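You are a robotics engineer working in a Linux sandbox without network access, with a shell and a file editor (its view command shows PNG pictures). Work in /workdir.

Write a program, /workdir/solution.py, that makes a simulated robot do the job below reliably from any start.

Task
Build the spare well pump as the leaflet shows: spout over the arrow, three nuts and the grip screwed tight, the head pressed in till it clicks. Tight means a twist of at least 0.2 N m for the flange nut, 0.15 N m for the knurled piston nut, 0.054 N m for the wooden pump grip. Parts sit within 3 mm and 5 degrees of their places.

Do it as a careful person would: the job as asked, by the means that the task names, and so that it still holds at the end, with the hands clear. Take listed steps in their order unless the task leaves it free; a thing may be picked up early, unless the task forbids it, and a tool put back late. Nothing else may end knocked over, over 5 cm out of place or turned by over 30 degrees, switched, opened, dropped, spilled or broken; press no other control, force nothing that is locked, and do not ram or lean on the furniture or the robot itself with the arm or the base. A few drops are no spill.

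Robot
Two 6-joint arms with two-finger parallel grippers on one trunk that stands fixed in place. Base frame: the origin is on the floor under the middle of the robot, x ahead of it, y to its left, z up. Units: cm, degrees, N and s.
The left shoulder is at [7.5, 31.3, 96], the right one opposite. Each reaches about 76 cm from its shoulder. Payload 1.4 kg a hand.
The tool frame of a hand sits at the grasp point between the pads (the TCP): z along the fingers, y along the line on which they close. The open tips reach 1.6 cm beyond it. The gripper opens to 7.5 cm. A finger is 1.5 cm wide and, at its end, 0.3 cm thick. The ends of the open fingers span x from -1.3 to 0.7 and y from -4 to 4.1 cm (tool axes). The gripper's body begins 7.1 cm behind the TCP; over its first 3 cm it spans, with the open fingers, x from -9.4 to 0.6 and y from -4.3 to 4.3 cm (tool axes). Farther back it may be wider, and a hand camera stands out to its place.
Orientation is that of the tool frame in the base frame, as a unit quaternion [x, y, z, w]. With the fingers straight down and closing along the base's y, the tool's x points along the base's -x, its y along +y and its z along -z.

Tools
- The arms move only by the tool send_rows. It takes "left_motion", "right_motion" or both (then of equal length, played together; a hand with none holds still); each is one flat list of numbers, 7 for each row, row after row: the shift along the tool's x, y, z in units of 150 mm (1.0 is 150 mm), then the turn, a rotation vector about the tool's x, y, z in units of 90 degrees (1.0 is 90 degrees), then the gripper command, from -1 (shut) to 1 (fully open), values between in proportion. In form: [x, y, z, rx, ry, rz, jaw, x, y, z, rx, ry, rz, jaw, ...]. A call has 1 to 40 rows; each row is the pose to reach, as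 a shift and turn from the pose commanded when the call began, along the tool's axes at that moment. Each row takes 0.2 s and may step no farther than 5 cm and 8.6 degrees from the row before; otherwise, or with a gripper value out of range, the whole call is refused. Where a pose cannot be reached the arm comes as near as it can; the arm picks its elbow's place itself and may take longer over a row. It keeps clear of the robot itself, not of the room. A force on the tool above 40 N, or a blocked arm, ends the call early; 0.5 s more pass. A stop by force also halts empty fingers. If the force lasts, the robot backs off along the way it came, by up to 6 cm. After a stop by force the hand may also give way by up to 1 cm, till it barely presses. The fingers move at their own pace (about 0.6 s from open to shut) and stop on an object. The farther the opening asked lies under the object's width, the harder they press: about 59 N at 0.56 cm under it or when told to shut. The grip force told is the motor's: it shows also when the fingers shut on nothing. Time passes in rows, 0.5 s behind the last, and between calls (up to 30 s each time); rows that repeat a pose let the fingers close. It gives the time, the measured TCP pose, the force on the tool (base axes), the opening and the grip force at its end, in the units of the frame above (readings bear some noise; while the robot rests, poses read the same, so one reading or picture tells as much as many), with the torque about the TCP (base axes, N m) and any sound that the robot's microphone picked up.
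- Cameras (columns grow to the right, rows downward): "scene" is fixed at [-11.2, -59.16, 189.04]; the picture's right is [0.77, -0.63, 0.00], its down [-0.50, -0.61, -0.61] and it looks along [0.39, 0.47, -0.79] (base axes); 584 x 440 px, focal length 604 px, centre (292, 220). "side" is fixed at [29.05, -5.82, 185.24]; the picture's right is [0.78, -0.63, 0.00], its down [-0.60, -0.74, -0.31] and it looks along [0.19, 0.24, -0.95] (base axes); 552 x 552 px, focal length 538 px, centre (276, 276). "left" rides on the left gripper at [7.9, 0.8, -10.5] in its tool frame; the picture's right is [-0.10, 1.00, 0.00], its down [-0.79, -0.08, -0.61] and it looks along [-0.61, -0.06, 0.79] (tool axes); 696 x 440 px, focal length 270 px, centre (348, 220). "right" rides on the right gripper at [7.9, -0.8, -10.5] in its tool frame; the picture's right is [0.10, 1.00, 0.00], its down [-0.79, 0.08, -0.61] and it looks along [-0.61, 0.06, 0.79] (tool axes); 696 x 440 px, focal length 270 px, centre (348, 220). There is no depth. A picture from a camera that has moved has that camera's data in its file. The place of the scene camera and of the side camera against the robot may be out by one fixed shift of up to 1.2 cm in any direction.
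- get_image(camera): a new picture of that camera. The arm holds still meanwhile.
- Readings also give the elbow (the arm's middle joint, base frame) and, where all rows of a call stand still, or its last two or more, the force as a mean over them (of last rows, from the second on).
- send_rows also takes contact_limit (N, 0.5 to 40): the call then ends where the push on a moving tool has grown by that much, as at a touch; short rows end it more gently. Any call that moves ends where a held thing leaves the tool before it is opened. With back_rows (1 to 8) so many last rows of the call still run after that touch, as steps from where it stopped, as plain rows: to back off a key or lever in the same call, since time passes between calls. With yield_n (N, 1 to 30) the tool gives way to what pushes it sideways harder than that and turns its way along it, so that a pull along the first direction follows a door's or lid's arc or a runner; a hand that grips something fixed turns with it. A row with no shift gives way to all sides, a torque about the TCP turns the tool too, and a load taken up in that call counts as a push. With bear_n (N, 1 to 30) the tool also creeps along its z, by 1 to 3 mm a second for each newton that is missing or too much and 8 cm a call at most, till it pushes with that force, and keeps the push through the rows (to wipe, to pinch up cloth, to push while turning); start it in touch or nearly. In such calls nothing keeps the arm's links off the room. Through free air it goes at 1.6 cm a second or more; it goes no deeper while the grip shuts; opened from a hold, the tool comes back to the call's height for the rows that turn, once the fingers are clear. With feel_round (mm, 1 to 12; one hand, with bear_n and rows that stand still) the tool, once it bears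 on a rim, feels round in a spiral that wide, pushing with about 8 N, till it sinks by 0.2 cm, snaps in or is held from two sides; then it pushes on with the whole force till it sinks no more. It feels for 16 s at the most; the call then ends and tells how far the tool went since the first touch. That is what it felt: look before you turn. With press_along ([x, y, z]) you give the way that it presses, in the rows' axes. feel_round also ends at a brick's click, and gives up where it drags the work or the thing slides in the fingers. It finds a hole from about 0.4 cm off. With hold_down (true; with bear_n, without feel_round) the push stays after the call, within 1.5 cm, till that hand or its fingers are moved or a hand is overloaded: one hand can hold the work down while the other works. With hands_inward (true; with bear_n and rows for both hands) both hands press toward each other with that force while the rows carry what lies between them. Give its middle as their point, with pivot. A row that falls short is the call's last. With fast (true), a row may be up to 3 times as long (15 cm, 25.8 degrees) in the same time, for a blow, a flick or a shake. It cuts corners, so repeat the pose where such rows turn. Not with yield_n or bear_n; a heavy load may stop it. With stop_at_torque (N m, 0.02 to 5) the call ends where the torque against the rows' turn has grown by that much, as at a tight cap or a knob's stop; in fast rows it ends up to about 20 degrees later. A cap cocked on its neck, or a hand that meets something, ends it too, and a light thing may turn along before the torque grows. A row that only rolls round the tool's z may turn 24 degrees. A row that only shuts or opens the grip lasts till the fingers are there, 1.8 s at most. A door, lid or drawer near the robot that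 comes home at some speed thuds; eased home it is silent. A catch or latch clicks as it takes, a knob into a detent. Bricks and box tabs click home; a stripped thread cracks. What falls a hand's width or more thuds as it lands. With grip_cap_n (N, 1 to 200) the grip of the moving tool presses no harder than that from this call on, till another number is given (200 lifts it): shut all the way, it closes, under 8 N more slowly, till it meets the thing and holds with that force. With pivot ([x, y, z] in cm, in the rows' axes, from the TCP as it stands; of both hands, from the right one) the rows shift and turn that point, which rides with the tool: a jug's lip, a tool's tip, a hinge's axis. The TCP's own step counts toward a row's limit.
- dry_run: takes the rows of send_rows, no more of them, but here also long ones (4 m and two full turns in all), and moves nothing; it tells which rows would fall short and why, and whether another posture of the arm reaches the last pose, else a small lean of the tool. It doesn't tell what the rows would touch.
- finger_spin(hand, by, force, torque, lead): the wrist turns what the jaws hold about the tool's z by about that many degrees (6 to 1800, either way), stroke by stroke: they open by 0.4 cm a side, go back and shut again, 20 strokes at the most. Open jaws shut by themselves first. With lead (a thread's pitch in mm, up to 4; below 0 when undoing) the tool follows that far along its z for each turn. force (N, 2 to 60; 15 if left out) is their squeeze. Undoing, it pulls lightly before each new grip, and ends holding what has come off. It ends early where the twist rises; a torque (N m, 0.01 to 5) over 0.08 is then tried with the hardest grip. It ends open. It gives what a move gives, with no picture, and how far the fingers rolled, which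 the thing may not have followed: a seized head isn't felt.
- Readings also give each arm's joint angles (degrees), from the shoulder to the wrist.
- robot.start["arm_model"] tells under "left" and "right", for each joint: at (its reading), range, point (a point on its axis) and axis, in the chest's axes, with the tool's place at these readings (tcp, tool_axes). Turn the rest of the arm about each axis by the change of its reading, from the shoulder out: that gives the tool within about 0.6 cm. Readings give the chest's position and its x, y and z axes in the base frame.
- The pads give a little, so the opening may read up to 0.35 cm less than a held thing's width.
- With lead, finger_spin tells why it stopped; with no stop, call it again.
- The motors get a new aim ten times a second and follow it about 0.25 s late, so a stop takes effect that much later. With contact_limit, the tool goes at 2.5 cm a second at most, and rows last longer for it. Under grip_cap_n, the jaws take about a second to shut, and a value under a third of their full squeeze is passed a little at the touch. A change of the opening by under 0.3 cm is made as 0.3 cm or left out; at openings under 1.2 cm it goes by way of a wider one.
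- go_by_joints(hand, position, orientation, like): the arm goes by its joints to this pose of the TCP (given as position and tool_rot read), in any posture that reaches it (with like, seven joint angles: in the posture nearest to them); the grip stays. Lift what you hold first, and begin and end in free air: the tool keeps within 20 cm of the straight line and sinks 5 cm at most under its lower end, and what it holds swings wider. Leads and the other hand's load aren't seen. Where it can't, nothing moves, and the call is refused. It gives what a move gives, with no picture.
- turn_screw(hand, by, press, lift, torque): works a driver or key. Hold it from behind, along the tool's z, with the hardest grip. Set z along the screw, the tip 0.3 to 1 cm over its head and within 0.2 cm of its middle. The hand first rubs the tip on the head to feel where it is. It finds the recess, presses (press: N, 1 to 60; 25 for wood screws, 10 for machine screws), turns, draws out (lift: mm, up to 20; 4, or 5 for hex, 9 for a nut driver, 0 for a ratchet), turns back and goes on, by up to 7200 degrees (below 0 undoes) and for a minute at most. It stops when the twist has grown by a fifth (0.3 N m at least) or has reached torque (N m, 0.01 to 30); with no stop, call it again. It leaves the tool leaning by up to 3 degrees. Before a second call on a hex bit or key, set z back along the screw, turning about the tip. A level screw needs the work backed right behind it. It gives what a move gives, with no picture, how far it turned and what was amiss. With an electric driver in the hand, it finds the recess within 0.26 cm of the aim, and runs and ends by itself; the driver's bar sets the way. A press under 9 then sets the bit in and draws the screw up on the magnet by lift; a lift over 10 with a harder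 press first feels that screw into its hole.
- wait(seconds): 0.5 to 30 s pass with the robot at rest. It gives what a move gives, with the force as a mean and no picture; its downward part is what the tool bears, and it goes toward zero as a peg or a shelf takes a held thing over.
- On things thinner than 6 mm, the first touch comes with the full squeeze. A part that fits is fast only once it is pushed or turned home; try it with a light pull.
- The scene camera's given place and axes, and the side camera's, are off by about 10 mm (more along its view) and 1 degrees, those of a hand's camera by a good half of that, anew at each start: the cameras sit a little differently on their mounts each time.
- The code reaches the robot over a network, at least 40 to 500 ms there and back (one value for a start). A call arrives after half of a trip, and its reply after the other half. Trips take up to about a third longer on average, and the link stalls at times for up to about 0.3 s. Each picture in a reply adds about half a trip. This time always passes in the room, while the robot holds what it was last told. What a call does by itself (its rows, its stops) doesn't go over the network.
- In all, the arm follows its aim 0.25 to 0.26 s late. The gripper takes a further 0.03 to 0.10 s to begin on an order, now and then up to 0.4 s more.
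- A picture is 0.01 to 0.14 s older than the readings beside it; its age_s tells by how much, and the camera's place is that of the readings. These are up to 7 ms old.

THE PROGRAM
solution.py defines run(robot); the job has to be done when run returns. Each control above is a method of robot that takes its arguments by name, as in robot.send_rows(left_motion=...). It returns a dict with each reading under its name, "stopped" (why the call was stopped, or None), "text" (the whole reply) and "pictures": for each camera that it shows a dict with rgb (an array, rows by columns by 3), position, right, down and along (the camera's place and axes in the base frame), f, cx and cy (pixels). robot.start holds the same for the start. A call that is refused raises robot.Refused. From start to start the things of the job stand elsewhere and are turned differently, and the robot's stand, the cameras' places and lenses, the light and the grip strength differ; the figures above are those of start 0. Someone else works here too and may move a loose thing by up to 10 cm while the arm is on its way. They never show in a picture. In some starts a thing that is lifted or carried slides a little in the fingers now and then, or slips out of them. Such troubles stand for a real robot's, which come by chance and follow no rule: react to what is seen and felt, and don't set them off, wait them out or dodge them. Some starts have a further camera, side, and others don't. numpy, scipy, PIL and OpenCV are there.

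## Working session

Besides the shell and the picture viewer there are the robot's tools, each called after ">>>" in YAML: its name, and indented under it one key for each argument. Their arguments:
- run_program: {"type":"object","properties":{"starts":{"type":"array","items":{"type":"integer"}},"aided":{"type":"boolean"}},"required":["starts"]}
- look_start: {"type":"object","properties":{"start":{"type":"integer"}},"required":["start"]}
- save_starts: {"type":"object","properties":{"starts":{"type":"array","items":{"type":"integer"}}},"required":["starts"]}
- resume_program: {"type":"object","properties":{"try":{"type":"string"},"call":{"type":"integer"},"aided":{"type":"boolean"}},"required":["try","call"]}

Start 0 reads:
t: 0.0
left_position: [23.38, 48.9, 100.16]
left_tool_rot: [-0.002, 1.0, 0.004, -0.001]
left_force: [0.8, -0.3, -0.7]
left_wrist_torque: [0.01, -0.02, 0.0]
left_finger_gap: 7.49
left_grip_force: 0.1
left_joint angles: [-40.7, 3.5, 0.0, 96.1, 80.2, 90.5, -40.5]
left_elbow: [8.71, 32.29, 122.39]
right_position: [28.33, -43.2, 95.64]
right_tool_rot: [0.002, 1.0, -0.004, -0.001]
right_force: [0.3, -1.0, 0.0]
right_wrist_torque: [0.01, 0.01, 0.0]
right_finger_gap: 7.49
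right_grip_force: 0.1
right_joint angles: [-26.1, 5.8, 0.0, 103.9, 70.2, 90.5, -25.8]
right_elbow: [10.19, -32.11, 122.28]
chest position: [0.01, 0.02, 96.0]
chest axes: [[1.0, 0.0, 0.0], [0.0, 1.0, 0.0], [0.0, 0.0, 1.0]]
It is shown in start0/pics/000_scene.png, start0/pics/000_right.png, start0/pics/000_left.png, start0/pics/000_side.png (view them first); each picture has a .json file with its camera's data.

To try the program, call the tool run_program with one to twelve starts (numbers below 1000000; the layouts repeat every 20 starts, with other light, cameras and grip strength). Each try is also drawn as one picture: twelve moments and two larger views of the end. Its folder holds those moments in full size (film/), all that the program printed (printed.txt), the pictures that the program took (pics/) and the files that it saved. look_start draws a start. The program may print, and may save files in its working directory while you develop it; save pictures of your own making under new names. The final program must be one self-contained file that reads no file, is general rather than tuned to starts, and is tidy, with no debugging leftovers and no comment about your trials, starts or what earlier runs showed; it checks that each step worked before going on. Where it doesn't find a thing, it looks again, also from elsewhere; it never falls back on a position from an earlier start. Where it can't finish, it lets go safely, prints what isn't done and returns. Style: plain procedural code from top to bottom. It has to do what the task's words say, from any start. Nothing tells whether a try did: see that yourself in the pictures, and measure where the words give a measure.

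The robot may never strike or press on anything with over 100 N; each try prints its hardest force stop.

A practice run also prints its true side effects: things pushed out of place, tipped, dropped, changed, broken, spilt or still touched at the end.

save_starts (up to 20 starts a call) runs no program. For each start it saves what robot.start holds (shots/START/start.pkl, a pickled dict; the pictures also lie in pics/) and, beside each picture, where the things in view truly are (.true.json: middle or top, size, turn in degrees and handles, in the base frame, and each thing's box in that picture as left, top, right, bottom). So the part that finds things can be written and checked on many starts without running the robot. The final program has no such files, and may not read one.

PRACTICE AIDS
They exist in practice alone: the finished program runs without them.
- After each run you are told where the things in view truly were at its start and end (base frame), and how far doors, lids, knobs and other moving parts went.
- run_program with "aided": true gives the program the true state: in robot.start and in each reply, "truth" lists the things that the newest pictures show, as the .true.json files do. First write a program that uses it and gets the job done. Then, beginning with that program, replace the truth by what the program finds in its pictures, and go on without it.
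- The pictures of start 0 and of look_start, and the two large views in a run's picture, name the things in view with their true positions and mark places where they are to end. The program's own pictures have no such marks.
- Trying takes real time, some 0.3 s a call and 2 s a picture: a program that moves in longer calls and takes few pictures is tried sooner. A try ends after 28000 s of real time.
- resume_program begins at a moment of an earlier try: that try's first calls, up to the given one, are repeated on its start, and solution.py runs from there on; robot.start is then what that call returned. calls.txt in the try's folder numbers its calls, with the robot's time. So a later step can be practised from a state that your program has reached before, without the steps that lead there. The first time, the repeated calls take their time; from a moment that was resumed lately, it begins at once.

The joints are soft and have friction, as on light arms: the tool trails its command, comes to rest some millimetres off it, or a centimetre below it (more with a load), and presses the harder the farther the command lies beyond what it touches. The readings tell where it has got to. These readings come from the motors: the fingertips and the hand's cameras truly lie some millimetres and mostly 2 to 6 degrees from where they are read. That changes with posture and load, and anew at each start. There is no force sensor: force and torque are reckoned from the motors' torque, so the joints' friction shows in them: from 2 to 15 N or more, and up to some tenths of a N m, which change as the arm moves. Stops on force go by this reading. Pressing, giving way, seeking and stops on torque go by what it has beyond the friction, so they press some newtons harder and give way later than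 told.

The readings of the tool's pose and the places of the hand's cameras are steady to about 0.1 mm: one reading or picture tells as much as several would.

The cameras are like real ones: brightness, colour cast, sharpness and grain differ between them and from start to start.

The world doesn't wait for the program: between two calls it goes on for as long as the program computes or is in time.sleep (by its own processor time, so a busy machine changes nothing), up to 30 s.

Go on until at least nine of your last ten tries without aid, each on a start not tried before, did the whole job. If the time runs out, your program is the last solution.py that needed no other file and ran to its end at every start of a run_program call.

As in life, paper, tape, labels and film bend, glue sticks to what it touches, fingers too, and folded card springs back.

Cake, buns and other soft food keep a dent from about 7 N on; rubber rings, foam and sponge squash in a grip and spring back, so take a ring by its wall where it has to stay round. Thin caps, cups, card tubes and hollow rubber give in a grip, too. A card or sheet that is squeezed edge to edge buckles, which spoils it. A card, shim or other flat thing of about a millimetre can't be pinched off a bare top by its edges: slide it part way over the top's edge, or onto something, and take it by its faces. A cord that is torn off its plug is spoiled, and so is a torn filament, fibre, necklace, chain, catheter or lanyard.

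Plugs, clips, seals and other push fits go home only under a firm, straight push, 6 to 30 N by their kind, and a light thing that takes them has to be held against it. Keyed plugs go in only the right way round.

```bash
cd /workdir; ls -laR . | head -60; nproc; free -g; python3 --version
```

```text
.:
total 16
drwxr-xr-x  4 agent agent 4096 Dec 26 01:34 .
drwxr-xr-x 22 root  root  4096 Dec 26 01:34 ..
drwxr-xr-x  2 agent agent 4096 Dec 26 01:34 pics
drwxr-xr-x  3 agent agent 4096 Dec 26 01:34 start0

./pics:
total 8
drwxr-xr-x 2 agent agent 4096 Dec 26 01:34 .
drwxr-xr-x 4 agent agent 4096 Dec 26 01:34 ..

./start0:
total 12
drwxr-xr-x 3 agent agent 4096 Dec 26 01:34 .
drwxr-xr-x 4 agent agent 4096 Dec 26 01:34 ..
drwxr-xr-x 2 agent agent 4096 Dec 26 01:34 pics

./start0/pics:
total 1952
drwxr-xr-x 2 agent agent   4096 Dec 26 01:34 .
drwxr-xr-x 3 agent agent   4096 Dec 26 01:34 ..
-rw-r--r-- 1 agent agent    193 Jan  1  1970 000_left.json
-rw-r--r-- 1 agent agent 524501 Jan  1  1970 000_left.png
-rw-r--r-- 1 agent agent    198 Jan  1  1970 000_right.json
-rw-r--r-- 1 agent agent 449345 Jan  1  1970 000_right.png
-rw-r--r-- 1 agent agent    197 Jan  1  1970 000_scene.json
-rw-r--r-- 1 agent agent 478574 Jan  1  1970 000_scene.png
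-rw-r--r-- 1 agent agent    195 Jan  1  1970 000_side.json
-rw-r--r-- 1 agent agent 516057 Jan  1  1970 000_side.png
2
               total        used        free      shared  buff/cache   available
Mem:               3           0           3           0           0           3
Swap:              0           0           0
Python 3.13.15
```

View /workdir/start0/pics/000_scene.png

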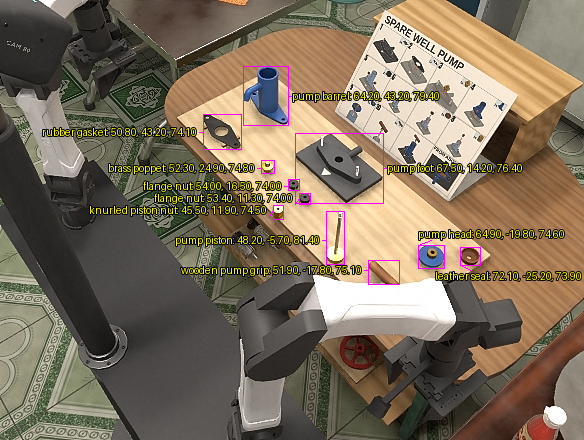

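View /workdir/start0/pics/000_side.png

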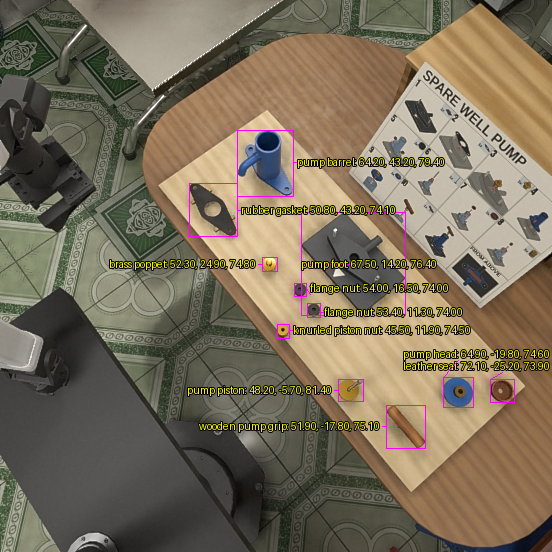

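View /workdir/start0/pics/000_left.png

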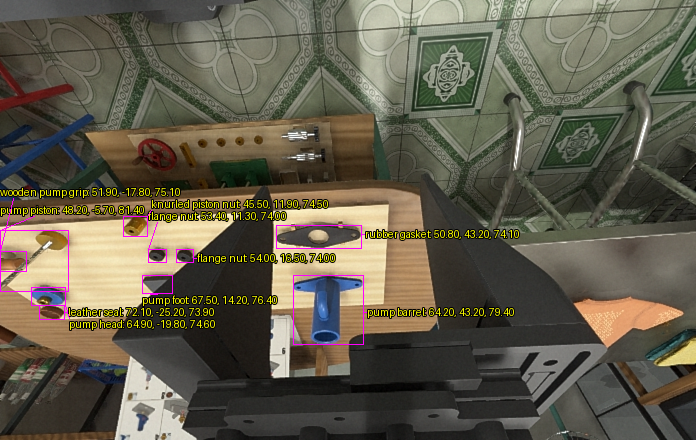

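View /workdir/start0/pics/000_right.png

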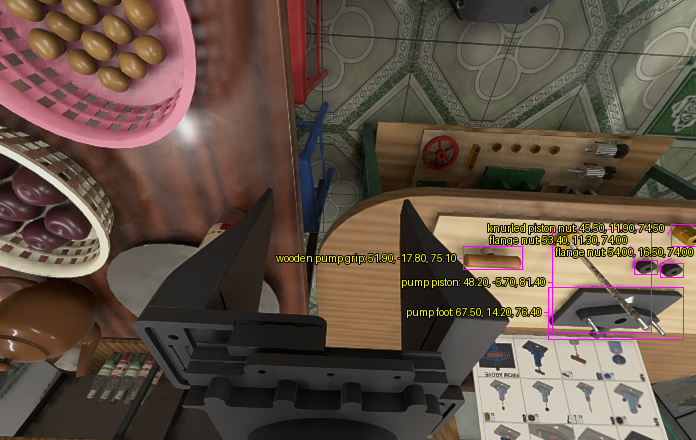

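>>> save_starts:
  starts: [0,1,2,3,4,5,6,7,8,9,10,11,12,13,14,15,16,17,18,19]

```text
shots/0: start.pkl, pics/000_scene.true.json, pics/000_right.true.json, pics/000_left.true.json, pics/000_side.true.json
shots/1: start.pkl, pics/000_scene.true.json, pics/000_right.true.json, pics/000_left.true.json, pics/000_side.true.json
shots/2: start.pkl, pics/000_scene.true.json, pics/000_right.true.json, pics/000_left.true.json, pics/000_side.true.json
shots/3: start.pkl, pics/000_scene.true.json, pics/000_right.true.json, pics/000_left.true.json, pics/000_side.true.json
shots/4: start.pkl, pics/000_scene.true.json, pics/000_right.true.json, pics/000_left.true.json, pics/000_side.true.json
shots/5: start.pkl, pics/000_scene.true.json, pics/000_right.true.json, pics/000_left.true.json, pics/000_side.true.json
shots/6: start.pkl, pics/000_scene.true.json, pics/000_right.true.json, pics/000_left.true.json, pics/000_side.true.json
shots/7: start.pkl, pics/000_scene.true.json, pics/000_right.true.json, pics/000_left.true.json, pics/000_side.true.json
shots/8: start.pkl, pics/000_scene.true.json, pics/000_right.true.json, pics/000_left.true.json, pics/000_side.true.json
shots/9: start.pkl, pics/000_scene.true.json, pics/000_right.true.json, pics/000_left.true.json, pics/000_side.true.json
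shots/10: start.pkl, pics/000_scene.true.json, pics/000_right.true.json, pics/000_left.true.json, pics/000_side.true.json
shots/11: start.pkl, pics/000_scene.true.json, pics/000_right.true.json, pics/000_left.true.json, pics/000_side.true.json
shots/12: start.pkl, pics/000_scene.true.json, pics/000_right.true.json, pics/000_left.true.json, pics/000_side.true.json
shots/13: start.pkl, pics/000_scene.true.json, pics/000_right.true.json, pics/000_left.true.json, pics/000_side.true.json
shots/14: start.pkl, pics/000_scene.true.json, pics/000_right.true.json, pics/000_left.true.json, pics/000_side.true.json
shots/15: start.pkl, pics/000_scene.true.json, pics/000_right.true.json, pics/000_left.true.json, pics/000_side.true.json
shots/16: start.pkl, pics/000_scene.true.json, pics/000_right.true.json, pics/000_left.true.json, pics/000_side.true.json
shots/17: start.pkl, pics/000_scene.true.json, pics/000_right.true.json, pics/000_left.true.json, pics/000_side.true.json
shots/18: start.pkl, pics/000_scene.true.json, pics/000_right.true.json, pics/000_left.true.json, pics/000_side.true.json
shots/19: start.pkl, pics/000_scene.true.json, pics/000_right.true.json, pics/000_left.true.json, pics/000_side.true.json
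```

```bash
cd /workdir; cat start0/pics/*.json; ls -R shots | head -40; pip list 2>/dev/null
```

```text
{"position": [15.4, 49.56, 110.65], "right": [0.0933, 0.9956, 0.0089], "down": [0.7884, -0.0794, 0.6099], "along": [0.608, -0.05, -0.7924], "f": 269.8, "cx": 348.0, "cy": 220.0, "age_s": 0.036}{"position": [20.55, -43.86, 106.15], "right": [-0.0937, 0.9956, -0.0083], "down": [0.7887, 0.0793, 0.6097], "along": [0.6077, 0.0506, -0.7926], "f": 269.8, "cx": 348.0, "cy": 220.0, "age_s": 0.029}{"position": [-11.2, -59.16, 189.04], "right": [0.7748, -0.6322, 0.0], "down": [-0.5013, -0.6143, -0.6093], "along": [0.3853, 0.4721, -0.7929], "f": 604.4, "cx": 292.0, "cy": 220.0, "age_s": 0.103}{"position": [29.05, -5.82, 185.24], "right": [0.7781, -0.6281, 0.0], "down": [-0.5981, -0.7409, -0.3057], "along": [0.192, 0.2378, -0.9521], "f": 537.5, "cx": 276.0, "cy": 276.0, "age_s": 0.062}shots:
0
1
10
11
12
13
14
15
16
17
18
19
2
3
4
5
6
7
8
9

shots/0:
pics
start.pkl

shots/0/pics:
000_left.json
000_left.png
000_left.true.json
000_right.json
000_right.png
000_right.true.json
000_scene.json
000_scene.png
000_scene.true.json
000_side.json
000_side.png
000_side.true.json
```

```bash
cd /workdir; cat shots/0/pics/000_scene.true.json; echo; python3 -c "
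import pickle
d=pickle.load(open('shots/0/start.pkl','rb'))
for k,v in d.items():
    if k=='pictures':
        for c,p in v.items(): print(c,{kk:(vv if kk!='rgb' else vv.shape) for kk,vv in p.items()})
    else: print(k,repr(v))
"; python3 -c "
import numpy,scipy,cv2,PIL;print(numpy.__version__,scipy.__version__,cv2.__version__,PIL.__version__)
import importlib
for m in ['matplotlib','torch','sklearn','skimage','numba','mujoco']:
    try: importlib.import_module(m); print(m,'ok')
    except Exception as e: print(m,'no')
"; which gcc g++ cc
```

```text
{"time_s": 0.0, "things": [{"name": "pump foot", "centre": [67.5, 14.2, 76.4], "size": [20.0, 13.8, 6.4], "yaw": -90.0, "tilt": 0, "foot_top_z": [73.2, 79.6], "box": [295, 133, 383, 203]}, {"name": "rubber gasket", "centre": [50.8, 43.2, 74.1], "size": [15.8, 6.0, 0.3], "yaw": -90.0, "tilt": 0, "foot_top_z": [74.0, 74.3], "box": [203, 114, 241, 149]}, {"name": "brass poppet", "centre": [52.3, 24.9, 74.8], "size": [3.1, 3.1, 3.3], "yaw": -108.0, "tilt": 0, "foot_top_z": [73.2, 76.5], "box": [261, 160, 274, 173]}, {"name": "pump barrel", "centre": [64.2, 43.2, 79.4], "size": [15.8, 11.3, 12.5], "yaw": -90.0, "tilt": 0, "foot_top_z": [73.2, 85.7], "box": [243, 66, 288, 125]}, {"name": "pump piston", "centre": [48.2, -5.7, 81.4], "size": [4.1, 4.1, 16.5], "yaw": -138.0, "tilt": 0, "foot_top_z": [73.2, 89.7], "box": [326, 211, 344, 264]}, {"name": "leather seal", "centre": [72.1, -25.2, 73.9], "size": [4.3, 4.3, 1.4], "yaw": -173.0, "tilt": 0, "foot_top_z": [73.2, 74.6], "box": [460, 247, 480, 265]}, {"name": "flange nut", "centre": [54.0, 16.5, 74.0], "size": [2.7, 2.7, 1.6], "yaw": -28.0, "tilt": 0, "foot_top_z": [73.2, 74.8], "box": [288, 179, 299, 190]}, {"name": "flange nut", "centre": [53.4, 11.3, 74.0], "size": [2.7, 2.7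, 1.6], "yaw": -80.0, "tilt": 0, "foot_top_z": [73.2, 74.8], "box": [299, 193, 310, 204]}, {"name": "knurled piston nut", "centre": [45.5, 11.9, 74.5], "size": [2.5, 2.5, 2.6], "yaw": -82.0, "tilt": 0, "foot_top_z": [73.2, 75.8], "box": [273, 205, 283, 219]}, {"name": "pump head", "centre": [64.9, -19.8, 74.6], "size": [5.8, 5.8, 2.8], "yaw": -90.0, "tilt": 0, "foot_top_z": [73.2, 76.0], "box": [418, 245, 444, 268]}, {"name": "wooden pump grip", "centre": [51.9, -17.8, 75.1], "size": [9.0, 2.2, 3.9], "yaw": -90.0, "tilt": 0, "foot_top_z": [73.2, 77.0], "box": [368, 260, 399, 284]}]}
stopped None
text 't: 0.0\nleft_position: [23.38, 48.9, 100.16]\nleft_tool_rot: [-0.002, 1.0, 0.004, -0.001]\nleft_force: [0.8, -0.3, -0.7]\nleft_wrist_torque: [0.01, -0.02, 0.0]\nleft_finger_gap: 7.49\nleft_grip_force: 0.1\nleft_joint angles: [-40.7, 3.5, 0.0, 96.1, 80.2, 90.5, -40.5]\nleft_elbow: [8.71, 32.29, 122.39]\nright_position: [28.33, -43.2, 95.64]\nright_tool_rot: [0.002, 1.0, -0.004, -0.001]\nright_force: [0.3, -1.0, 0.0]\nright_wrist_torque: [0.01, 0.01, 0.0]\nright_finger_gap: 7.49\nright_grip_force: 0.1\nright_joint angles: [-26.1, 5.8, 0.0, 103.9, 70.2, 90.5, -25.8]\nright_elbow: [10.19, -32.11, 122.28]\nchest position: [0.01, 0.02, 96.0]\nchest axes: [[1.0, 0.0, 0.0], [0.0, 1.0, 0.0], [0.0, 0.0, 1.0]]'
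t 0.0
left_position [23.38, 48.9, 100.16]
left_tool_rot [-0.002, 1.0, 0.004, -0.001]
left_force [0.8, -0.3, -0.7]
left_wrist_torque [0.01, -0.02, 0.0]
left_finger_gap 7.49
left_grip_force 0.1
left_joint angles [-40.7, 3.5, 0.0, 96.1, 80.2, 90.5, -40.5]
left_elbow [8.71, 32.29, 122.39]
right_position [28.33, -43.2, 95.64]
right_tool_rot [0.002, 1.0, -0.004, -0.001]
right_force [0.3, -1.0, 0.0]
right_wrist_torque [0.01, 0.01, 0.0]
right_finger_gap 7.49
right_grip_force 0.1
right_joint angles [-26.1, 5.8, 0.0, 103.9, 70.2, 90.5, -25.8]
right_elbow [10.19, -32.11, 122.28]
chest position [0.01, 0.02, 96.0]
chest axes [[1.0, 0.0, 0.0], [0.0, 1.0, 0.0], [0.0, 0.0, 1.0]]
scene {'position': array([-11.2 , -59.16, 189.04]), 'right': array([ 0.7748, -0.6322,  0.    ]), 'down': array([-0.5013, -0.6143, -0.6093]), 'along': array([ 0.3853,  0.4721, -0.7929]), 'f': 604.4, 'cx': 292.0, 'cy': 220.0, 'age_s': 0.103, 'rgb': (440, 584, 3)}
right {'position': array([ 20.55, -43.86, 106.15]), 'right': array([-0.0937,  0.9956, -0.0083]), 'down': array([0.7887, 0.0793, 0.6097]), 'along': array([ 0.6077,  0.0506, -0.7926]), 'f': 269.8, 'cx': 348.0, 'cy': 220.0, 'age_s': 0.029, 'rgb': (440, 696, 3)}
left {'position': array([ 15.4 ,  49.56, 110.65]), 'right': array([0.0933, 0.9956, 0.0089]), 'down': array([ 0.7884, -0.0794,  0.6099]), 'along': array([ 0.608 , -0.05  , -0.7924]), 'f': 269.8, 'cx': 348.0, 'cy': 220.0, 'age_s': 0.036, 'rgb': (440, 696, 3)}
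side {'position': array([ 29.05,  -5.82, 185.24]), 'right': array([ 0.7781, -0.6281,  0.    ]), 'down': array([-0.5981, -0.7409, -0.3057]), 'along': array([ 0.192 ,  0.2378, -0.9521]), 'f': 537.5, 'cx': 276.0, 'cy': 276.0, 'age_s': 0.062, 'rgb': (552, 552, 3)}
arm_model {'left': {'at': [-40.71, 3.48, 0.0, 96.11, 80.19, 90.45, -40.5], 'range': [[-148.0, 173.0], [-88.0, 118.0], [0.0, 0.0], [2.0, 175.0], [-88.0, 88.0], [2.0, 178.0], [-118.0, 118.0]], 'point': [[6.0, 30.0, -4.09], [7.52, 31.3, 0.0], [7.52, 31.3, 0.0], [8.73, 32.35, 26.35], [27.8, 48.75, 28.19], [30.82, 51.35, 20.8], [27.82, 48.81, 17.26]], 'axis': [[0.0, 0.0, -1.0], [-0.6522, 0.7581, 0.0], [0.0, 0.0, 0.0], [-0.6522, 0.7581, 0.0], [-0.6522, 0.7581, 0.0], [0.7581, 0.6522, 0.0039], [0.0022, -0.0085, 1.0]], 'slides': [False, False, False, False, False, False, False], 'tcp': [23.39, 48.9, 4.17], 'tool_axes': [[-1.0, -0.0037, 0.0022], [-0.0037, 1.0, 0.0085], [-0.0022, 0.0085, -1.0]]}, 'right': {'at': [-26.05, 5.85, 0.0, 103.87, 70.17, 90.52, -25.81], 'range': [[-148.0, 173.0], [-88.0, 118.0], [0.0, 0.0], [2.0, 175.0], [-88.0, 88.0], [2.0, 178.0], [-118.0, 118.0]], 'point': [[6.0, -30.0, -4.09], [7.8, -30.88, 0.0], [7.8, -30.88, 0.0], [10.21, -32.06, 26.26], [32.75, -43.08, 23.65], [36.31, -44.82, 16.26], [32.76, -43.12, 12.72]], 'axis': [[0.0, 0.0, 1.0], [0.4392, 0.8984, 0.0], [0.0, 0.0, 0.0], [0.4392, 0.8984, 0.0], [0.4392, 0.8984, 0.0], [-0.8984, 0.4392, -0.002], [-0.0022, -0.009, -1.0]], 'slides': [False, False, False, False, False, False, False], 'tcp': [28.33, -43.21, -0.37], 'tool_axes': [[-1.0, 0.0043, 0.0022], [0.0043, 1.0, -0.009], [-0.0022, -0.009, -1.0]]}}
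2.3.5 1.16.1 4.12.0 12.3.0
matplotlib no
torch no
sklearn no
skimage no
numba no
mujoco okwhich: no gcc in (/usr/local/sbin:/usr/local/bin:/usr/sbin:/usr/bin:/sbin:/bin)
which: no g++ in (/usr/local/sbin:/usr/local/bin:/usr/sbin:/usr/bin:/sbin:/bin)
which: no cc in (/usr/local/sbin:/usr/local/bin:/usr/sbin:/usr/bin:/sbin:/bin)
```

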